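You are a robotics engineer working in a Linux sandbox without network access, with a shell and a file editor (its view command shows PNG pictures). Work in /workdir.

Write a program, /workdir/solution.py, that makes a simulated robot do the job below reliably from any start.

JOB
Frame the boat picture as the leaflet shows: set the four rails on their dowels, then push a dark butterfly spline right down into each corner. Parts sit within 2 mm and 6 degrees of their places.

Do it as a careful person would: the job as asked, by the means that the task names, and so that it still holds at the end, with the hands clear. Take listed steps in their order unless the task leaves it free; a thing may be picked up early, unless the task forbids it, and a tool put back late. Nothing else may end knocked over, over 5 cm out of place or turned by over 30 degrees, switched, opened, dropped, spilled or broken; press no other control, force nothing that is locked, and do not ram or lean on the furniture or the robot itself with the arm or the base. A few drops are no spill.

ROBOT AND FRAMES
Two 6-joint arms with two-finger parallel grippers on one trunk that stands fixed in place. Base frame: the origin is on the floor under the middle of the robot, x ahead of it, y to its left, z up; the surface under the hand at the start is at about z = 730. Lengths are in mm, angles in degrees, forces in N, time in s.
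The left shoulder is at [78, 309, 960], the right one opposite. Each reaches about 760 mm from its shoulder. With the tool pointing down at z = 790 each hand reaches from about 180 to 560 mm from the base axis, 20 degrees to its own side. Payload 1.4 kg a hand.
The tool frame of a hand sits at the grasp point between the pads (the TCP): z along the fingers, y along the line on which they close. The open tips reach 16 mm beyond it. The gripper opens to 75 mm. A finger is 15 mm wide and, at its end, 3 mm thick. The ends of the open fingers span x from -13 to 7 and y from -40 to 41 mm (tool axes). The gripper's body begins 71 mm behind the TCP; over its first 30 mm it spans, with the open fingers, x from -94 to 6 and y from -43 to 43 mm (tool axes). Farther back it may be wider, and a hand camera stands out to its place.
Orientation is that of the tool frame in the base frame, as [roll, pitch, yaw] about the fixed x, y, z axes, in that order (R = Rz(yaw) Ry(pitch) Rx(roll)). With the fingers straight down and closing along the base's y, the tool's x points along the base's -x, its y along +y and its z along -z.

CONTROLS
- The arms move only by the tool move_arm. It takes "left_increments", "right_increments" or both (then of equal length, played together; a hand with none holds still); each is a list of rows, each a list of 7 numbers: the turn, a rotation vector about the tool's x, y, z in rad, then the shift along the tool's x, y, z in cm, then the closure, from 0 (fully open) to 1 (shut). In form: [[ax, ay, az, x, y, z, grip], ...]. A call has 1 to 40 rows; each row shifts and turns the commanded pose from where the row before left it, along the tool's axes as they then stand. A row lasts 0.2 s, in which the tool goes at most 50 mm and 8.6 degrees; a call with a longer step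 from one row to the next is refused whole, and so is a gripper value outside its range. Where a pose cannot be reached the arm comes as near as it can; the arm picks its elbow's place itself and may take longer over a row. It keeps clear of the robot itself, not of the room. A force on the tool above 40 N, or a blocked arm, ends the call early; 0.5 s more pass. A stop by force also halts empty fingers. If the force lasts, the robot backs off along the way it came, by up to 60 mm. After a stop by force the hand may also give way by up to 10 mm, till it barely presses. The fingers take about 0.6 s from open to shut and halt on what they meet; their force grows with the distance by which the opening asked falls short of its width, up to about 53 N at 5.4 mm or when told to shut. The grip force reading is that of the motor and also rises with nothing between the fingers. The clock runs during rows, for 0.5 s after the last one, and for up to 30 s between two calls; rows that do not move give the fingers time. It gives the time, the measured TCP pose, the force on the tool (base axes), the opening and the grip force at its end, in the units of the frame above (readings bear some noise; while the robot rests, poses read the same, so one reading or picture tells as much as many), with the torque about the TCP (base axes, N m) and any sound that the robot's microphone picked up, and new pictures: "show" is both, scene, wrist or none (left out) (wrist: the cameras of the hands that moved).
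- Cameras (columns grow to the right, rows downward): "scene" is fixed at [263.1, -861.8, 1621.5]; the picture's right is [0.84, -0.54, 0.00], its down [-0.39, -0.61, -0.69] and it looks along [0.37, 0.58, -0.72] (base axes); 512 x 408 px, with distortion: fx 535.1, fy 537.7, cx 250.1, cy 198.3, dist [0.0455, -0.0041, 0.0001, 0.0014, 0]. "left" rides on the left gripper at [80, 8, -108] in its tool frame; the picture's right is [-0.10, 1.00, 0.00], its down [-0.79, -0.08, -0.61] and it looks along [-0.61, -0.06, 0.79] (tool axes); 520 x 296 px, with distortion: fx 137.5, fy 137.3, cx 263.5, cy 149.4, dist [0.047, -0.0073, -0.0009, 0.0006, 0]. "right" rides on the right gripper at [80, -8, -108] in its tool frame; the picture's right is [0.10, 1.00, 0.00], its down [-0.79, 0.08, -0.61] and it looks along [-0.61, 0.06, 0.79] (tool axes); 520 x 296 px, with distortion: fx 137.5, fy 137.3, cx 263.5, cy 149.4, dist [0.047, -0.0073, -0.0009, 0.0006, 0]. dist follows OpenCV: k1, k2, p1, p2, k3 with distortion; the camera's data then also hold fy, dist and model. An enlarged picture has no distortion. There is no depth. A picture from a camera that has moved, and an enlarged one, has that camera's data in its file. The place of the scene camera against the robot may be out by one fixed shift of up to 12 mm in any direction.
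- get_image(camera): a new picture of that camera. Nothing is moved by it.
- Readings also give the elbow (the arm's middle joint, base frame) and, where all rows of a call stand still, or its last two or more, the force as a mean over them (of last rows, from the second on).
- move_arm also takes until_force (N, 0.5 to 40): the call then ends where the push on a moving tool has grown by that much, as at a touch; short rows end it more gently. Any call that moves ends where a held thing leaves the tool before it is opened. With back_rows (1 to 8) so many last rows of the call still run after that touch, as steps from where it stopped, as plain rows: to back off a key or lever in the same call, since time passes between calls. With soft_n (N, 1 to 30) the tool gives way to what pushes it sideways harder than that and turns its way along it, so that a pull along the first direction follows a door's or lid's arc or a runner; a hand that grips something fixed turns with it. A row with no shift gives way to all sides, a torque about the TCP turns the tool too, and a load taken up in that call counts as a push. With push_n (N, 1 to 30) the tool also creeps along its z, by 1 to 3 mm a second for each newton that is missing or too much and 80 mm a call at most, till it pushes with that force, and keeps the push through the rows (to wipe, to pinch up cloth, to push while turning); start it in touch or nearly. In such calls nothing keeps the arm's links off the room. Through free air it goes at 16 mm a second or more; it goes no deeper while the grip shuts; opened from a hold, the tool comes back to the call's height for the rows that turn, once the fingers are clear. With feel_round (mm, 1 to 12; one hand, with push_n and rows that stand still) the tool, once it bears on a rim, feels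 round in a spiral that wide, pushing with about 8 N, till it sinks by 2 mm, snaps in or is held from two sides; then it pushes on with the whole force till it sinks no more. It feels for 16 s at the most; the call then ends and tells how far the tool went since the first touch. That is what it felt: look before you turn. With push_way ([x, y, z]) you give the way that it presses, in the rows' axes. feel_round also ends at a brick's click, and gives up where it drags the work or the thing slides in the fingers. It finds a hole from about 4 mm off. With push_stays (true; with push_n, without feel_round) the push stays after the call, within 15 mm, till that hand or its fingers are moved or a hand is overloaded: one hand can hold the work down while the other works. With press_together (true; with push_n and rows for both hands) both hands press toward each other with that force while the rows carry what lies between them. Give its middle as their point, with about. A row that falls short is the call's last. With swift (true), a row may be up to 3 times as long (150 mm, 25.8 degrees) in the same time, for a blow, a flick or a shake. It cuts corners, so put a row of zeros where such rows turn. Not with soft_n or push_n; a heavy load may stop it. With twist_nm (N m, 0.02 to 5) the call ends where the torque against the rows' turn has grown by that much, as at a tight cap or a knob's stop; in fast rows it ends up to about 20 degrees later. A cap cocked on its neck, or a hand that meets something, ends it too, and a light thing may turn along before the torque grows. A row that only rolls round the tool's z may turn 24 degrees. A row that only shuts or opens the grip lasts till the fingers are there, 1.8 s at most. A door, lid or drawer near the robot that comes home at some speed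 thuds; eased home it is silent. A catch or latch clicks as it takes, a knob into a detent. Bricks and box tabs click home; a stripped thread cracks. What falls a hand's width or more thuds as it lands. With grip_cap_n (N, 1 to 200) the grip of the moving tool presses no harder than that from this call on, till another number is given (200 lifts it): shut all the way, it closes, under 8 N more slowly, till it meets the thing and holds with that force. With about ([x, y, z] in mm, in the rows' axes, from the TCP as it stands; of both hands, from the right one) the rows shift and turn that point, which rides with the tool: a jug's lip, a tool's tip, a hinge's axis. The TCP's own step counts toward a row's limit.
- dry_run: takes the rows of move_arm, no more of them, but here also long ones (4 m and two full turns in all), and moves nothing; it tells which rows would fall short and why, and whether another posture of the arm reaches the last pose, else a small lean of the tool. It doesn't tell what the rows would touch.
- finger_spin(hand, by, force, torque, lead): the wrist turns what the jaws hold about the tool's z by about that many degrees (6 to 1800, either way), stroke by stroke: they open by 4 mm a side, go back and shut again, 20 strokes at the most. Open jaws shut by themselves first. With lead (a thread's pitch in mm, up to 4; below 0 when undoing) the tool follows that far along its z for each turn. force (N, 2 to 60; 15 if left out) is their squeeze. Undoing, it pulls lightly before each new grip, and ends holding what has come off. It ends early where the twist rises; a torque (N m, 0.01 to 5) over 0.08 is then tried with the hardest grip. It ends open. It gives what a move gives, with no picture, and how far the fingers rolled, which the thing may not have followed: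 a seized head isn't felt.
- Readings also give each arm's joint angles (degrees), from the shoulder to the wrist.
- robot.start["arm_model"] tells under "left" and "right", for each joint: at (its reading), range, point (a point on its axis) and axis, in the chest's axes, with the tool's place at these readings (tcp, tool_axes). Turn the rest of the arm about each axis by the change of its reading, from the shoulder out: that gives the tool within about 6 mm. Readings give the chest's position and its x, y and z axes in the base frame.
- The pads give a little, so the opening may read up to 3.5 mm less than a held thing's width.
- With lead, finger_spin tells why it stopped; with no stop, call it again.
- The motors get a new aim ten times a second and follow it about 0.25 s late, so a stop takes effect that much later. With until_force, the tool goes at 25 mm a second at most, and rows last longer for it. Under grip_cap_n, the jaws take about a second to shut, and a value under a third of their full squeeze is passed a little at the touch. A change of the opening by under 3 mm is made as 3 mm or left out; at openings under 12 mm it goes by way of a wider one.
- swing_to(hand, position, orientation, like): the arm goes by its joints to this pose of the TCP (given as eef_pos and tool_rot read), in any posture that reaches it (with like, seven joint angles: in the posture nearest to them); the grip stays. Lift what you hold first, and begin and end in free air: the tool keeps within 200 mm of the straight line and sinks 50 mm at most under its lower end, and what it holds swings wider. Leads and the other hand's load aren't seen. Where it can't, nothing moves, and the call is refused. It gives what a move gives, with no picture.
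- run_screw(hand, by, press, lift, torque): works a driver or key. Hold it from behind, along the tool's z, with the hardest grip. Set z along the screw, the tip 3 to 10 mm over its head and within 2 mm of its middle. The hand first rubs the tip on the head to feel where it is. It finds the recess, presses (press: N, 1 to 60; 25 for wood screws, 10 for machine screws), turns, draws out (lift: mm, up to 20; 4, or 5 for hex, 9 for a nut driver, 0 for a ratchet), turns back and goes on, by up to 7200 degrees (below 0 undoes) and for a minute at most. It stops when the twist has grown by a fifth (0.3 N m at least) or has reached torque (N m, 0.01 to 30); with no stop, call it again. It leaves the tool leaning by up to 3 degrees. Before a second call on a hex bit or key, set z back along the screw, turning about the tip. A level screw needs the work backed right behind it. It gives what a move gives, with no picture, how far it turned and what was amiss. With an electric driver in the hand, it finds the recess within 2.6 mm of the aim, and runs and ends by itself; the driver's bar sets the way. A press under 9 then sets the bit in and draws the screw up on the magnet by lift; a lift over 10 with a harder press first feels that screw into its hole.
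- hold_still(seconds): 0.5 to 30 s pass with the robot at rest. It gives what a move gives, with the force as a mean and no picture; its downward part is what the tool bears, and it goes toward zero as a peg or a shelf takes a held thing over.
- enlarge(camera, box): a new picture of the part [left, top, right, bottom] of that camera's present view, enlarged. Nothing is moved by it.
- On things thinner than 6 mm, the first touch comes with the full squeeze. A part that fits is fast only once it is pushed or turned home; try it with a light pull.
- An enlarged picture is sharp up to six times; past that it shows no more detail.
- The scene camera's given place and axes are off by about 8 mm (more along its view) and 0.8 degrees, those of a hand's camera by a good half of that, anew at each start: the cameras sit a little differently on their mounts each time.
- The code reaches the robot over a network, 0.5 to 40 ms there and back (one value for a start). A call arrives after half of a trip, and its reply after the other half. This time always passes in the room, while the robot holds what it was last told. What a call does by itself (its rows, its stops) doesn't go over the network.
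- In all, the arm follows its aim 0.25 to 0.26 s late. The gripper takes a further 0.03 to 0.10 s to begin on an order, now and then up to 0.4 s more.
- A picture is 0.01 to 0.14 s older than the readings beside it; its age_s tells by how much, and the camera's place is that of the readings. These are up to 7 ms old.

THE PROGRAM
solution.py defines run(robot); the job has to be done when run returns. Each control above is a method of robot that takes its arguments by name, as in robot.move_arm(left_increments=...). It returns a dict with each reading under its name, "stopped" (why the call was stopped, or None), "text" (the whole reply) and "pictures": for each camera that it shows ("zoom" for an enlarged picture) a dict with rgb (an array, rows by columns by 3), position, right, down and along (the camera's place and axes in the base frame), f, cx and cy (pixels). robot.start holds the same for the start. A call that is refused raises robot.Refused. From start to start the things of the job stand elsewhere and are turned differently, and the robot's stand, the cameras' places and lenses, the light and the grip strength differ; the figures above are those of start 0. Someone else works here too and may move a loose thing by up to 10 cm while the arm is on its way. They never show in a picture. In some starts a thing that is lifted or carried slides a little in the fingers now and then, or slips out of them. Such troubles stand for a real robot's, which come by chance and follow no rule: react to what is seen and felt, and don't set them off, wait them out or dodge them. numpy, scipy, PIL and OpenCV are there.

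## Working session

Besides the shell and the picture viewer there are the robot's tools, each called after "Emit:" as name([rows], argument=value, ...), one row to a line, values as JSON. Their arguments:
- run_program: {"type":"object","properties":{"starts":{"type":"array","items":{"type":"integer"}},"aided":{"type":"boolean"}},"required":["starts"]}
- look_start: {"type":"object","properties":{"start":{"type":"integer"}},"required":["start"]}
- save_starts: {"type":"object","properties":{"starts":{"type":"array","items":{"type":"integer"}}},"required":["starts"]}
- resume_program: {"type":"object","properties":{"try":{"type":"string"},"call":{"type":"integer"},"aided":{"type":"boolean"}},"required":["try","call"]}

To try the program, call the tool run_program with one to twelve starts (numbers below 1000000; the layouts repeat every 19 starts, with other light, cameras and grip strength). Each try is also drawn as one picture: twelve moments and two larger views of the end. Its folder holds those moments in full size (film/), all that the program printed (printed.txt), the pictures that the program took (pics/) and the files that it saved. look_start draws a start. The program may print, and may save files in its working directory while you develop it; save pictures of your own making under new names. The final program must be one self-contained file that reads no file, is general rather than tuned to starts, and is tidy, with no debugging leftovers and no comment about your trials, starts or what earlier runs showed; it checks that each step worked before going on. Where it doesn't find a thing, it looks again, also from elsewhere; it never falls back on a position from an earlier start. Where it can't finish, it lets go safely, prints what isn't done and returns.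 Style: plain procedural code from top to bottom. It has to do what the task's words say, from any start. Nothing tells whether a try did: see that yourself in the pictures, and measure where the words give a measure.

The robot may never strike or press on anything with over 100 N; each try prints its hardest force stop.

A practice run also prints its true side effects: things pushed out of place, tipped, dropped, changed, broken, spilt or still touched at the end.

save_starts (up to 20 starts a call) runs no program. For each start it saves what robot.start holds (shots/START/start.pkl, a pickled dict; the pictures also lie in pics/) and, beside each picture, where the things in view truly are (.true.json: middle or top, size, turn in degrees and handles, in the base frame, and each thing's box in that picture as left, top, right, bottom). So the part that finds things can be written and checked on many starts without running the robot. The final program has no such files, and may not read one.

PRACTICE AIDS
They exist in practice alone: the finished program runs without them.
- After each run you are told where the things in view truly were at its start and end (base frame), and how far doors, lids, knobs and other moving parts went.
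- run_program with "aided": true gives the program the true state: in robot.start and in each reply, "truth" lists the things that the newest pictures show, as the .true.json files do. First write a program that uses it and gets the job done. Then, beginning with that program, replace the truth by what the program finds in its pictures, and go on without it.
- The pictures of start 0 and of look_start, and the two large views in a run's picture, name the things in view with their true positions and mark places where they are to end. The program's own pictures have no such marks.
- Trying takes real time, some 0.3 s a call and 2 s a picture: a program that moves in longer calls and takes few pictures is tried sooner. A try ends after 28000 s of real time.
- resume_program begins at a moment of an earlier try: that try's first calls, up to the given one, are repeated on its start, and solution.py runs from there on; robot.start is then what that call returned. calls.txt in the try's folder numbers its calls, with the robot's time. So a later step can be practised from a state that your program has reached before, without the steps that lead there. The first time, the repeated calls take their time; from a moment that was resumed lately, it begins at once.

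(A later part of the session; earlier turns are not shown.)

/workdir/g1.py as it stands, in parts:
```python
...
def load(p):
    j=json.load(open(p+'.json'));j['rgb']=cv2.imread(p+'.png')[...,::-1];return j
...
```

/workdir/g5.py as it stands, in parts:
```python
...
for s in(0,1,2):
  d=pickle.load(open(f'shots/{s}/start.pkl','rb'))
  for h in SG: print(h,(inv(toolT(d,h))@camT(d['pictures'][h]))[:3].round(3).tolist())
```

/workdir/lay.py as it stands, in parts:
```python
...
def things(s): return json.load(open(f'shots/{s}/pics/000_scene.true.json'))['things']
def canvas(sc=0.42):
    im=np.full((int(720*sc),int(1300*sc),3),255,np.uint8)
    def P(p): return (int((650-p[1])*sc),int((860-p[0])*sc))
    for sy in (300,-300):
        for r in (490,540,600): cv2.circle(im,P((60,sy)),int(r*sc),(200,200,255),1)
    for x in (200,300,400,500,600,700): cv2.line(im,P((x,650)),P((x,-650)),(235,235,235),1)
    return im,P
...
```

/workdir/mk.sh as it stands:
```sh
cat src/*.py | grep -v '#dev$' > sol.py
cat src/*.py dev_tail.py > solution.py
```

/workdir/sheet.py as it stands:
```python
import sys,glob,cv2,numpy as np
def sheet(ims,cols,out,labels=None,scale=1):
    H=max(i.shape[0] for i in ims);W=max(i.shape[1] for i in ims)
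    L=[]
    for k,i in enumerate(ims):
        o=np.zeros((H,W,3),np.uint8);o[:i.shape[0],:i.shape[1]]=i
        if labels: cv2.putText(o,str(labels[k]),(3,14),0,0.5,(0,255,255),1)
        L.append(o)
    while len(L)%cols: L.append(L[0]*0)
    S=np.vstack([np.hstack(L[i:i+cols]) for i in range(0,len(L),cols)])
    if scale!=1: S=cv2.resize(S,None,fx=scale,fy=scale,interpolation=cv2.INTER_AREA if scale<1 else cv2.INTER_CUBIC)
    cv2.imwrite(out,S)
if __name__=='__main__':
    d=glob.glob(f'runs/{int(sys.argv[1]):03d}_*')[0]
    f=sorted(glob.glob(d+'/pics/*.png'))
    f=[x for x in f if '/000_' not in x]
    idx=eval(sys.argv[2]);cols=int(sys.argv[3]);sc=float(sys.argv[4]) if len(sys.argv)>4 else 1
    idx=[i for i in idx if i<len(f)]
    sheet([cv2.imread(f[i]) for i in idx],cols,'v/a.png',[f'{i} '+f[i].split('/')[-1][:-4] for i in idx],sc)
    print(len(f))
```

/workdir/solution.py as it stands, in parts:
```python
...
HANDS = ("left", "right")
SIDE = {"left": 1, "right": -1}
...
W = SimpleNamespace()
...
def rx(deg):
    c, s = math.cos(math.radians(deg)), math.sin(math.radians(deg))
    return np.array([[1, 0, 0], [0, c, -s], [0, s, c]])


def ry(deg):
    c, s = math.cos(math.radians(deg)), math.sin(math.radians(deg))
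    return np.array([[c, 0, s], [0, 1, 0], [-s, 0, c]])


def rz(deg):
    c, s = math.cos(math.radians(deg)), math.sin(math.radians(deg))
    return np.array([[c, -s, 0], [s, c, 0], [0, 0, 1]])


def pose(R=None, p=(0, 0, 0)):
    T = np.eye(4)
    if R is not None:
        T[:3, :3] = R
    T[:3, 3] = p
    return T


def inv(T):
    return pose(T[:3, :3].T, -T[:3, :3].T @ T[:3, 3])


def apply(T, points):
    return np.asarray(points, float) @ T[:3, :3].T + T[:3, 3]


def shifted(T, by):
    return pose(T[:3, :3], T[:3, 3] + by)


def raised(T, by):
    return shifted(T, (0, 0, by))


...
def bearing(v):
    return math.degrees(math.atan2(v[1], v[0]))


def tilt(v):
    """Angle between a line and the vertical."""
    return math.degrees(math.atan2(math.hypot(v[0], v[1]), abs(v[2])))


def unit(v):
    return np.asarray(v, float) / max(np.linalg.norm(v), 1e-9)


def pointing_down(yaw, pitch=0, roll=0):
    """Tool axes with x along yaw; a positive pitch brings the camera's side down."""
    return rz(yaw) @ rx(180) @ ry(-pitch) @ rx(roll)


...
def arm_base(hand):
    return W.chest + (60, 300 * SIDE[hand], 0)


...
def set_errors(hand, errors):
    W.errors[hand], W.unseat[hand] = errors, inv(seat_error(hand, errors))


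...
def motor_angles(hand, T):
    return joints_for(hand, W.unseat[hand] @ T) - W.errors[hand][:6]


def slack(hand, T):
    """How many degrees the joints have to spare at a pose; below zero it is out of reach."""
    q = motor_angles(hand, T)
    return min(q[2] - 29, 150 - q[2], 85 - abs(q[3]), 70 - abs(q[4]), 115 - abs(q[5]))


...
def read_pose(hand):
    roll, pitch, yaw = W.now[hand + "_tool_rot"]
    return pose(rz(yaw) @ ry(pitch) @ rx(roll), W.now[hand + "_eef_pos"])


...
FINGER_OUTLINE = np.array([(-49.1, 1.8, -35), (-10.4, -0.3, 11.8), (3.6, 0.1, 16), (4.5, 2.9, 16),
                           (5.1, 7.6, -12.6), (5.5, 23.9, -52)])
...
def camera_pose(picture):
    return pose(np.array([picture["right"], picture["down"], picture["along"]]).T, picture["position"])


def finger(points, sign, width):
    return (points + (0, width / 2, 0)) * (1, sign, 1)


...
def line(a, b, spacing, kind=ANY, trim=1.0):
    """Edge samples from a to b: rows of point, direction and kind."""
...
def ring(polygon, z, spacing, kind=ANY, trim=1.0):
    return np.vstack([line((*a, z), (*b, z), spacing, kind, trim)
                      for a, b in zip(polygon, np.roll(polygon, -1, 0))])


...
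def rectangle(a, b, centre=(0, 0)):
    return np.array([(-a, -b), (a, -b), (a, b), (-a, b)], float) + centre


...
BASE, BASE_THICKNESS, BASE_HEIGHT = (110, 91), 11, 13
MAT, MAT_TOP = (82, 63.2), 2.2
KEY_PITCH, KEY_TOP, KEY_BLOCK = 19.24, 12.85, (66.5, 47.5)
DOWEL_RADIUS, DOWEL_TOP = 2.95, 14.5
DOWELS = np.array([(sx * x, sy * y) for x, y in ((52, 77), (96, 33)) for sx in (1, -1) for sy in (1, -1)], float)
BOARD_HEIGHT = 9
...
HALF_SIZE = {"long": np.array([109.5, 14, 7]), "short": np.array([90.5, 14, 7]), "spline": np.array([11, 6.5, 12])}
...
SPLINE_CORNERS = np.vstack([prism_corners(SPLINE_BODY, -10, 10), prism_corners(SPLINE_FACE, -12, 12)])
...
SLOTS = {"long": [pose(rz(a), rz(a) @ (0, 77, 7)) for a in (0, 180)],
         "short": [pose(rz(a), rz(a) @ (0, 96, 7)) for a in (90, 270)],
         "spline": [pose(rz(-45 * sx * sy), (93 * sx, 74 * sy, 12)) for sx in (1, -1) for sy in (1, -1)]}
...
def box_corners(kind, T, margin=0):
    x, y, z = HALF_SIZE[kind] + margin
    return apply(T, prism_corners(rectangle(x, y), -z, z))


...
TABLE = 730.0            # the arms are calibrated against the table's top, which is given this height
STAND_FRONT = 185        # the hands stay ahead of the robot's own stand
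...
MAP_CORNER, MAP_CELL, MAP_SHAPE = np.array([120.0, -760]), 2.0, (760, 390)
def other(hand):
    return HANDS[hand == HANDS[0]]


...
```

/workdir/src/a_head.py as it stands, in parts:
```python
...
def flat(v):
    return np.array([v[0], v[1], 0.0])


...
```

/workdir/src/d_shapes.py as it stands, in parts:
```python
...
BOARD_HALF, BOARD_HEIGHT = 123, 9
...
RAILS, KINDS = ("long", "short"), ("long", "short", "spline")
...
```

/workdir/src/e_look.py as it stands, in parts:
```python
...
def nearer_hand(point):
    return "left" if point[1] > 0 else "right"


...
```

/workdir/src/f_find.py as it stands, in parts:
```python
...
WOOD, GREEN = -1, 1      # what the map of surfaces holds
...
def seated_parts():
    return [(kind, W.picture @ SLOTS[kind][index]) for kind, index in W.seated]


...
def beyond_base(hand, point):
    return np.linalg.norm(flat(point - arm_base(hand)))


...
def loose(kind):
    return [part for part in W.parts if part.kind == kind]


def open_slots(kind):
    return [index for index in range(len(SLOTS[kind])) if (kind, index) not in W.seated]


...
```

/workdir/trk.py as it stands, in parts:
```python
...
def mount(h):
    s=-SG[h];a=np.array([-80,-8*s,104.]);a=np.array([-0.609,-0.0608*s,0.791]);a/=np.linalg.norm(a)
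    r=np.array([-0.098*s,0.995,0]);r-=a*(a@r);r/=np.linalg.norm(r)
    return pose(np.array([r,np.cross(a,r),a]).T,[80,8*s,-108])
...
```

```bash
cd /workdir; cat > src/g_plan.py <<'EOF'
# ---------------------------------------------------------------- planning

# The finger's solid, slice by slice: z, its back edge, its front edge and its thickness.
FINGER_SLICES = [(16, 3, 4.5, 3), (14, -3.5, 4.5, 3.3), (12, -10.4, 4.5, 3.6), (8, -13.5, 4.6, 4.3), (3, -17.7, 4.7, 5.1),
                 (-4, -23.5, 5, 6.2), (-13, -31, 5.1, 7.8), (-25, -41, 5.3, 13), (-40, -53, 5.5, 19), (-60, -68, 5.5, 27)]
FINGER_POINTS = np.array([(x, y, z) for z, back, front, thickness in FINGER_SLICES
                          for x in np.linspace(back, front, 6) for y in (0, thickness)])
BODY_POINTS = np.array([(x, y, -68) for x in np.linspace(-94, 6, 6) for y in np.linspace(-48, 48, 5)]
                       + list(itertools.product((64, 96), (-24, 0, 24), (-92, -124))), float)
HOVER = 42


def obstacles(*without):
    """Boxes, as pose and half size, for all that is known to stand on the table, and for the robot's stand."""
    boxes = [(pose(None, (STAND_FRONT - 100, 0, TABLE + 130)), (100, 700, 42)),
             (W.picture, (*MAT, MAT_TOP)), (raised(W.picture, -10), (*BASE, 10)), (W.picture, (*KEY_BLOCK, KEY_TOP))]
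    boxes += [(W.picture @ pose(None, (*centre, 0)), (3, 3, DOWEL_TOP)) for centre in DOWELS]
    boxes += [(T, (BOARD_HALF, BOARD_HALF, BOARD_HEIGHT / 2)) for T in W.boards]
    boxes += [(T, HALF_SIZE[kind]) for kind, T in seated_parts()]
    return boxes + [part_box(part) for part in W.parts if not any(part is left_out for left_out in without)]


def part_box(part):
    return part.T, HALF_SIZE[part.kind] if part.score else (13, 13, 16)


def distances(points, T, half):
    """How far points are from a box; below zero inside it."""
    beyond = abs((points - T[:3, 3]) @ T[:3, :3])[..., :len(half)] - half
    return np.linalg.norm(np.maximum(beyond, 0), axis=-1) + np.minimum(beyond.max(-1), 0)


def clearance(tool, width, boxes):
    """The least distance of a hand from the table and the boxes."""
    points = apply(tool, np.vstack([finger(FINGER_POINTS, 1, width), finger(FINGER_POINTS, -1, width), BODY_POINTS]))
    near = [box for box in boxes if distances(tool[:3, 3], *box) < 170]
    return min([points[:, 2].min() - TABLE] + [distances(points, *box).min() for box in near])


def within_reach(hand, tool, spare=2):
    return slack(hand, tool) > spare and slack(hand, raised(tool, HOVER)) > spare - 3


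def tips_at(R, pitch, width, point):
    """The tool pose whose pads lie on either side of a point, with the lowest fingertip at its height."""
    T = pose(R, point - R @ (-2.5 + 0.07 * pitch, 0, 12))
    tips = apply(T, np.vstack([finger(FINGER_OUTLINE[1:4], sign, width) for sign in (1, -1)]))
    return raised(T, point[2] - tips[:, 2].min())


def grips(part):
    """Ways to hold a loose part, the plainest first. An exact one is fit for putting the part in."""
    T, rail = part.T, part.kind in RAILS
    if rail:
        reach = HALF_SIZE[part.kind][0] - 42
        ways = itertools.product((1,), (0, 8, 16, 24, 32, -8, -16, -24), (0, 3, -3, 6, -6, 10, -10),
                                 (0, 12, -12, 24, -24, 45, -45, reach, -reach))
    else:
        ways = itertools.product(range(3), sorted((*range(-36, 37, 6), 39), key=abs), (0, 4, -4), (0,))
    height = 7 if rail else np.ptp(apply(T, SPLINE_CORNERS)[:, 2]) / 2
    found = []
    for (axis, pitch, lean, along), sign in itertools.product(ways, (1, -1)):
        closing, width = sign * T[:3, axis], 2 * HALF_SIZE[part.kind][axis]
        if tilt(closing) < 60:
            continue
        R = pointing_down(bearing(closing) + 90, pitch, lean - math.degrees(math.asin(closing[2])))
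        point = apply(T, (along, 0, 0)) + (0, 0, max(3.7 - height, height - 12) - 0.07 * abs(lean) * rail)
        found.append(SimpleNamespace(
            hold=inv(T) @ tips_at(R, pitch, width, point), width=width,
            cost=0.25 * abs(pitch) * (1 + (pitch < 0)) + 1.5 * abs(lean) + 0.2 * abs(along) + 10 * axis * (not rail),
            exact=abs(lean) <= 4 and abs(along) < 25 and (-1 < pitch < 20 if rail else axis == 0)))
    return sorted(found, key=lambda grip: grip.cost)


def usable_grips(hand, part, boxes):
    """The grips that the hand can take, each with the widest opening that there is room for."""
    for grip in grips(part):
        tool = part.T @ grip.hold
        if within_reach(hand, tool):
            grip.opening = next((grip.width + extra for extra in (16, 10) if all(
                clearance(tool, width, boxes) > 1.5 for width in (grip.width, grip.width + extra))), None)
            if grip.opening:
                yield grip


def turned_ways(kind, T):
    """The poses at which a part looks as it does at T."""
    turns = (np.eye(3), rz(180), rx(180), ry(180)) if kind == "spline" else (np.eye(3),)
    return [T @ pose(R) for R in turns]


def share_of_slots(hand, kind):
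    """The open slots that fall to a hand: as many as it has parts for, and those most to its side."""
    def lead(index):
        point = apply(W.picture, SLOTS[kind][index][:3, 3])
        return beyond_base(hand, point) - beyond_base(other(hand), point)

    others = sum(nearer_hand(part.T[:3, 3]) != hand for part in loose(kind))
    return sorted(open_slots(kind), key=lead)[:max(1, len(open_slots(kind)) - others)]


def way_in(hand, kind, in_hand, width):
    """The slot, as its index and the part's pose there in the picture's frame, that suits a held part best."""
    found = []
    for index in share_of_slots(hand, kind):
        for slot in turned_ways(kind, SLOTS[kind][index]):
            tool = W.picture @ slot @ inv(in_hand)
            if (tool[2, 2] < -0.8 and within_reach(hand, tool, 4)
                    and clearance(raised(tool, 4 if kind == "spline" else 0.5), width + 7, obstacles()) > 0.3):
                found.append((slack(hand, tool), index, slot))
    return max(found, key=lambda entry: entry[0])[1:] if found else None


def grip_for_slot(hand, part):
    """A grip with which a part can go straight into its slot."""
    return next((grip for grip in usable_grips(hand, part, obstacles(part))
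                 if grip.exact and way_in(hand, part.kind, inv(grip.hold), grip.width)), None)


def footprint(kind, T, margin):
    x, y, z = HALF_SIZE[kind] + margin
    return apply(T, ring(rectangle(x, y), -z + margin, 8, trim=0)[:, :3])


def free_places(hand, kind, part=None):
    """Poses for a part on level ground near an arm, well away from all else, the handiest first."""
    found = []
    crowd = [part_box(known) for known in W.parts if known is not part] + [(W.picture, np.add(BASE, 25))]
    for x, y, yaw in itertools.product(range(260, 560, 20), range(150, 500, 25), (0, 25, -25)):
        point = np.array([x, y * SIDE[hand], TABLE + HALF_SIZE[kind][2]])
        T = pose(rz(bearing(point - arm_base(hand)) + 90 + yaw), point)
        rim = footprint(kind, T, 10)
        on_board = any(distances(rim, board, (BOARD_HALF,) * 2).max() < 0 for board in W.boards)
        columns, rows = ((rim[:, :2] - MAP_CORNER) / MAP_CELL).astype(int).T
        on_table = ((W.surface[rows, columns] == WOOD).mean() > 0.85 and rim[:, 0].min() > STAND_FRONT + 40
                    and all(distances(rim, board, (BOARD_HALF,) * 2).min() > 6 for board in W.boards))
        room = min(distances(np.vstack([rim, point]), *box).min() for box in crowd)
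        if (on_board or on_table) and room > 20 and beyond_base(hand, point) < 480:
            towpath = max(250 - abs(rim[:, 1]).min(), 0) * on_table
            cost = 0.2 * abs(beyond_base(hand, point) - 330) + 0.4 * abs(yaw) + max(60 - room, 0) + towpath
            found.append((cost, raised(T, BOARD_HEIGHT * on_board)))
    return [T for _, T in sorted(found, key=lambda entry: entry[0])]


def way_down(hand, kind, in_hand, width, places, part=None):
    """The tool pose that sets a held part down at one of the places: a rail flat, a spline as nearly
    upright as the hand can turn it. Also gives the part's tilt there."""
    boxes = obstacles(part)
    up = in_hand[:3, 2] * (-np.sign(in_hand[2, 2]) or 1)
    pitch, roll = math.degrees(math.atan2(-up[0], -up[2])), math.degrees(math.asin(up[1]))
    for place, spin in itertools.product(places[:25], (0, 180, 90, 270) if kind == "spline" else (0, 180)):
        R = pointing_down(bearing(place[:, 0]) + spin, np.clip(pitch, -36, 39), np.clip(roll, -15, 15))
        tool = pose(R, place[:3, 3] - R @ in_hand[:3, 3])
        corners = apply(tool @ in_hand, SPLINE_CORNERS) if kind == "spline" else box_corners(kind, tool @ in_hand)
        tool = raised(tool, place[2, 3] - HALF_SIZE[kind][2] - corners[:, 2].min())
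        if within_reach(hand, tool, 4) and clearance(tool, width + 12, boxes) > 1:
            return tool, tilt(R @ up)
    return None


def grip_for_setting_aside(hand, part):
    """A grip with which a part can be set down elsewhere, the right way up if possible."""
    places, best = free_places(hand, part.kind, part), (math.inf, None)
    for grip in usable_grips(hand, part, obstacles(part)):
        if grip.cost > best[0]:
            break
        way = way_down(hand, part.kind, inv(grip.hold), grip.width, places, part)
        if way and grip.cost + 3 * way[1] < best[0]:
            best = (grip.cost + 3 * way[1], grip)
    return best[1]


def hooks(hand, rail):
    """Poses of the shut fingers, leaning outward, that hook behind a far rail; and the way to pull."""
    outward = unit(flat(rail.T[:3, 3] - arm_base(hand)))
    side = np.sign(rail.T[:3, 1] @ outward)
    away, boxes, found = unit(flat(side * rail.T[:3, 1])), obstacles(rail), []
    for along, lean, pitch, flip in itertools.product(range(-64, 65, 8), range(15, 46, 3), (0, -12, 12, 24), (1, -1)):
        edge = apply(rail.T, (along, 14 * side, 7))
        low = max(edge[2] - 9.5, TABLE + BOARD_HEIGHT + 3.5)
        R = pointing_down(bearing(away) + 90 * flip, pitch, -lean * flip)
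        tool = tips_at(R, pitch, 0, flat(edge) + away * (8 + (edge[2] - low) * math.tan(math.radians(lean + 9))) + (0, 0, low))
        if edge[2] - low > 3.5 and within_reach(hand, tool, 1):
            found.append((0.5 * abs(along) + lean + 0.3 * abs(pitch) - 2 * (edge[2] - low) + 0.1 * abs(motor_angles(hand, tool)[5]), tool))
    return next(((tool, -unit(away + outward)) for _, tool in sorted(found, key=lambda entry: entry[0])
                 if clearance(tool, 0, boxes) > 1.5), None)


def in_the_way(rail, shift, room):
    """The parts that a rail would come too near if it slid by a shift."""
    swept = np.vstack([footprint(rail.kind, shifted(rail.T, s * shift), 0) for s in np.linspace(0.3, 1, 4)])
    return [part for part in W.parts if part is not rail and distances(swept, part.T, part_box(part)[1][:2]).min() < room]


def awkwardness(centres, yaws):
    """By how many mm the open slots would be too far from their arms, or too near the stand,
    with the picture at each of these places."""
    c, s, worst = np.cos(yaws)[:, None], np.sin(yaws)[:, None], np.full(len(yaws), -50.0)
    for kind in KINDS:
        if open_slots(kind):
            u, v = np.array([SLOTS[kind][index][:2, 3] for index in open_slots(kind)]).T
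            x, y = centres[:, :1] + c * u - s * v, centres[:, 1:2] + s * u + c * v
            left, right = (np.hypot(x - arm_base(hand)[0], y - arm_base(hand)[1]) for hand in HANDS)
            sides = [nearer_hand(part.T[:3, 3]) for part in loose(kind)]
            share = np.clip(len(u) // 2, min(sides.count("left"), len(u)), max(len(u) - sides.count("right"), 0))
            far = np.where((left - right).argsort(1).argsort(1) < share, left, right) - 490
            worst = np.maximum(worst, np.maximum(far, STAND_FRONT + 100 - x).max(1))
    return worst


def present_awkwardness():
    return awkwardness(W.picture[None, :2, 3], np.radians([bearing(W.picture[:, 0])]))[0]


def towing_holds():
    """For each hand, the best hold on each free dowel and each seated rail: hand, hold in the
    picture's frame, the handle's place there and its width."""
    handles = [(np.r_[centre, 4.2], 6, None) for centre in DOWELS
               if all(distances(apply(W.picture, (*centre, 7)), T, HALF_SIZE[kind]) > 0 for kind, T in seated_parts())]
    handles += [(SLOTS[kind][index][:3, 3] - (0, 0, 2.5), 28, SLOTS[kind][index]) for kind, index in W.seated if kind in RAILS]
    for hand, (handle, width, slot) in itertools.product(HANDS, handles):
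        point = apply(W.picture, handle)
        boxes = [box for box in obstacles() if distances(point + (0, 0, 3), *box) > 0]
        yaws = ([bearing(point - arm_base(hand)) + 180 + turn for turn in (0, 25, -25, 50, -50)] if slot is None
                else [bearing((W.picture @ slot)[:, 0]) + turn for turn in (0, 180)])
        for pitch, yaw in itertools.product(range(0, 39, 6), yaws):
            tool = tips_at(pointing_down(yaw, pitch), pitch, width, point)
            if within_reach(hand, tool, 4) and clearance(tool, width + 14, boxes) > 1:
                yield SimpleNamespace(hand=hand, hold=inv(W.picture) @ tool, handle=handle, width=width, pitch=pitch)
                break


def plan_towing():
    """The straight pull that brings the picture best within reach. On a dowel it trails like a cart."""
    best, yaw = None, math.radians(bearing(W.picture[:, 0]))
    outline = ring(rectangle(*BASE), 0, 16, trim=0)
    outline = outline[:, 0] + 1j * outline[:, 1]
    for hold in towing_holds():
        start, handle = apply(W.picture, hold.handle), complex(*hold.handle[:2])
        ends = np.array([complex(x, y) for x in range(270, 480, 12) for y in range(-216, 217, 12)])
        pulls = ends - complex(*start[:2])
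        askew = np.angle(handle * np.exp(1j * yaw) / pulls)
        keep = (abs(askew) < 1.7) & (abs(pulls) > 10)
        if not keep.any():
            continue
        pulls, askew, share = pulls[keep, None], askew[keep, None], np.linspace(0, 1, 10)
        trail = 110 if hold.width < 10 else math.inf
        yaws = yaw - askew + 2 * np.arctan(np.tan(askew / 2) * np.exp(-abs(pulls) * share / trail))
        centres = complex(*start[:2]) + pulls * share - handle * np.exp(1j * yaws)
        rims = centres[..., None] + outline * np.exp(1j * yaws)[..., None]
        rims = np.stack([rims.real, rims.imag, 0 * rims.real], -1)
        cost = (awkwardness(np.c_[centres[:, -1].real, centres[:, -1].imag], yaws[:, -1])
                + 0.03 * abs(pulls[:, 0]) + 0.15 * hold.pitch + 3 * abs(askew[:, 0]))
        for board in W.boards:
            gaps = distances(rims, board, (BOARD_HALF,) * 2).min(2)
            cost += 1.5 * np.maximum(np.minimum(gaps[:, 0], 12) - gaps.min(1), 0)
        struck = np.zeros((len(pulls), len(W.parts)), bool)
        for number, part in enumerate(W.parts):
            gaps = distances(rims, part.T, part_box(part)[1][:2]).min(2)
            struck[:, number] = gaps.min(1) < np.minimum(gaps[:, 0] - 1, 18)
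            cost += struck[:, number] * (40 if part.kind in RAILS else 5)
        index = cost.argmin()
        if best is None or cost[index] < best.cost:
            best = SimpleNamespace(**vars(hold), cost=cost[index], pull=np.r_[pulls[index].real, pulls[index].imag, 0],
                                   struck=list(itertools.compress(W.parts, struck[index])))
            best.end = (centres[index, -1], yaws[index, -1], awkwardness(np.c_[centres[:, -1].real, centres[:, -1].imag], yaws[:, -1])[index])  #dev
    return best


EOF
cat > src/z_run.py <<'EOF'
def start_up(robot):
    W.__dict__.clear()
    W.robot, W.now = robot, robot.start
    W.chest = np.array(robot.start["chest position"], float)
    W.picture, W.sightings, W.place, W.misfit = None, [], 0, 0
    W.parts, W.seated, W.held, W.boards, W.mistakes, W.surveys = [], set(), None, [], [], 0
    W.surface = np.zeros(MAP_SHAPE, np.float32)
    W.errors, W.unseat, W.aim, W.closure, W.mount, W.wood = {}, {}, {}, {}, {}, {}
    for hand in HANDS:
        set_errors(hand, np.zeros(11))
        W.aim[hand], W.closure[hand] = read_pose(hand), 0.0
        W.mount[hand] = inv(read_pose(hand)) @ camera_pose(robot.start["pictures"][hand])


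def run(robot):
    start_up(robot)
EOF
sh mk.sh
cat > p1.py <<'EOF'
from solution import *
import solution as S, lay, pickle, time, sys
from sheet import sheet
S.ECHO=True
class Rb: pass
def world(s):
    r=Rb(); r.start=pickle.load(open(f'shots/{s}/start.pkl','rb')); r.i=0; start_up(r)
    W.surface[:]=WOOD; W.surface[:, :35]=0; W.surface[:105]=0; W.surface[-105:]=0
    for t in lay.things(s):
        T=pose(rz(t['yaw']),t['centre'])
        if 'picture' in t['name']: T[2,3]=743;W.picture=T
        elif 'board' in t['name']: T[2,3]=734.5;W.boards.append(T)
        else:
            k=t['name'].split()[0].replace('butterfly','spline')
            if k=='spline' and t['tilt']>10:
                T=T@pose(rx(t['tilt'])) if t['centre'][2]<738 or t['tilt']<80 else T@pose(ry(90))
                if t['centre'][2]<738: T[2,3]=736.5
            W.parts.append(SimpleNamespace(kind=k,T=T,score=1,tries=0))
if __name__=='__main__':
  ims=[]
  for s in range(19):
    world(s); t0=time.time()
    im,P=lay.canvas()
    for b in W.boards: lay.box(im,P,b[:3,3],(246,246),bearing(b[:,0]),(0,150,0))
    for p in W.parts: lay.box(im,P,p.T[:3,3],2*HALF_SIZE[p.kind],bearing(p.T[:,0]),(200,80,0))
    lay.box(im,P,W.picture[:3,3],(220,182),bearing(W.picture[:,0]),(0,180,220))
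    out=[]
    for k in range(3):
        if present_awkwardness()<15: break
        pl=plan_towing()
        if pl is None: out.append(None);break
        c,y,a=pl.end; st=apply(W.picture,pl.handle)
        cv2.line(im,P(st),P(st+pl.pull),(0,0,255) if pl.hand=='left' else (255,0,0),1)
        out.append((pl.hand,pl.pitch,round(pl.cost),round(a),len(pl.struck)))
        W.picture=pose(rz(np.degrees(y)),(c.real,c.imag,743))
        lay.box(im,P,W.picture[:3,3],(220,182),np.degrees(y),(0,0,0))
        W.parts=[p for p in W.parts if not any(p is q for q in pl.struck)]
    print(s,out,round(time.time()-t0,1)); ims.append(im)
    o=[]
    for p in W.parts:
        h=nearer_hand(p.T[:3,3]); t0=time.time()
        g=grip_for_slot(h,p)
        if g: o.append(f'{p.kind[:2]}:in({g.cost:.0f})');continue
        g=grip_for_setting_aside(h,p)
        if g: o.append(f'{p.kind[:2]}:aside({g.cost:.0f})');continue
        k=hooks(h,p) if p.kind in RAILS else None
        o.append(f'{p.kind[:2]}:hook({tilt(k[0][:3,2]):.0f},{apply(inv(p.T),k[0][:3,3])[0]:.0f})' if k else f'{p.kind[:2]}:NONE')
    print('     ',*o,round(time.time()-t0,1))
  sheet(ims,4,'v/a.png',list(range(19)),0.8)
EOF
python p1.py
```

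```text
0 [('right', 12, 23, 13, 0)] 1.6
      lo:aside(15) sh:in(2) sp:in(0) sp:in(0) lo:aside(12) sh:in(0) sp:in(0) sp:in(0) 0.0
1 [('left', 6, 19, 11, 0)] 1.4
      lo:hook(27,3) sh:in(0) sp:in(0) sp:in(0) lo:hook(24,-2) sh:in(0) sp:in(0) sp:in(0) 0.0
2 [('left', 36, 26, 1, 0)] 0.4
      lo:hook(33,2) sh:in(0) sp:in(0) sp:in(0) lo:aside(19) sh:in(0) sp:in(0) sp:in(0) 0.0
3 [('left', 0, 47, 35, 1), ('left', 0, 13, 7, 0)] 2.2
      lo:aside(13) sh:in(0) sp:in(0) sp:in(0) lo:aside(10) sh:in(0) sp:in(0) 0.0
4 [('left', 6, 12, -8, 1)] 1.7
      lo:aside(15) sh:in(0) sp:in(0) sp:in(0) lo:aside(15) sh:in(0) sp:in(0) 0.0
5 [('right', 0, 20, 8, 0)] 1.3
      lo:aside(13) sh:aside(0) sp:in(0) sp:in(0) lo:aside(9) sh:in(0) sp:in(0) sp:in(0) 0.0
6 [('left', 6, 10, 2, 0)] 1.6
      lo:in(8) sh:in(0) sp:in(0) sp:in(0) lo:aside(15) sh:in(0) sp:in(0) sp:in(0) 0.0
7 [('left', 0, 8, -9, 0)] 1.5
      lo:aside(10) sh:in(0) sp:in(0) sp:in(0) lo:aside(19) sh:in(0) sp:aside(10) sp:in(0) 0.0
8 [('right', 18, 15, 1, 0)] 1.8
      lo:aside(12) sh:in(0) sp:in(0) sp:in(0) lo:in(8) sh:in(0) sp:in(0) sp:in(0) 0.0
9 [('left', 12, 16, 6, 0)] 1.8
      lo:aside(15) sh:in(0) sp:in(0) sp:aside(10) lo:aside(11) sh:in(0) sp:in(0) sp:in(0) 0.0
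10 [('right', 0, 6, -3, 0)] 1.5
      lo:aside(17) sh:in(0) sp:in(0) sp:in(0) lo:aside(25) sh:in(0) sp:in(12) sp:in(0) 0.0
11 [('left', 12, 31, 17, 0), ('left', 0, -2, -9, 0)] 2.6
      lo:hook(27,2) sh:in(0) sp:in(0) sp:in(0) lo:aside(12) sh:in(0) sp:aside(20) sp:in(0) 0.0
12 [('left', 18, 19, 8, 0)] 1.8
      lo:hook(24,2) sh:in(0) sp:in(0) sp:in(0) lo:hook(24,-2) sh:in(0) sp:in(0) sp:in(0) 0.0
13 [('left', 0, 30, 24, 0), ('left', 0, 12, 8, 0)] 2.5
      lo:aside(8) sh:in(0) sp:in(0) sp:in(0) lo:aside(12) sh:in(0) sp:in(0) sp:in(0) 0.0
14 [('left', 12, 9, -6, 0)] 1.8
      lo:hook(27,-2) sh:in(0) sp:in(0) sp:in(0) lo:aside(8) sh:in(0) sp:in(0) sp:in(0) 0.0
15 [('right', 12, 24, 11, 0)] 1.6
      lo:aside(21) sh:in(0) sp:in(0) sp:in(0) lo:hook(21,-2) sh:in(2) sp:in(0) sp:in(0) 0.0
16 [('left', 18, 16, 4, 0)] 1.8
      lo:aside(21) sh:in(4) sp:aside(20) sp:in(0) lo:hook(30,-2) sh:aside(2) sp:in(0) sp:in(0) 0.0
17 [('left', 0, 31, 14, 0)] 1.7
      lo:hook(21,-2) sh:in(0) sp:in(0) sp:in(0) lo:aside(17) sh:in(0) sp:in(0) sp:in(0) 0.0
18 [('left', 36, 32, 5, 1)] 0.8
      lo:hook(30,-2) sh:in(0) sp:in(0) lo:aside(28) sh:in(4) sp:in(0) sp:in(0) 0.0/workdir/solution.py:1304: RuntimeWarning: divide by zero encountered in divide
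  askew = np.angle(handle * np.exp(1j * yaw) / pulls)
```

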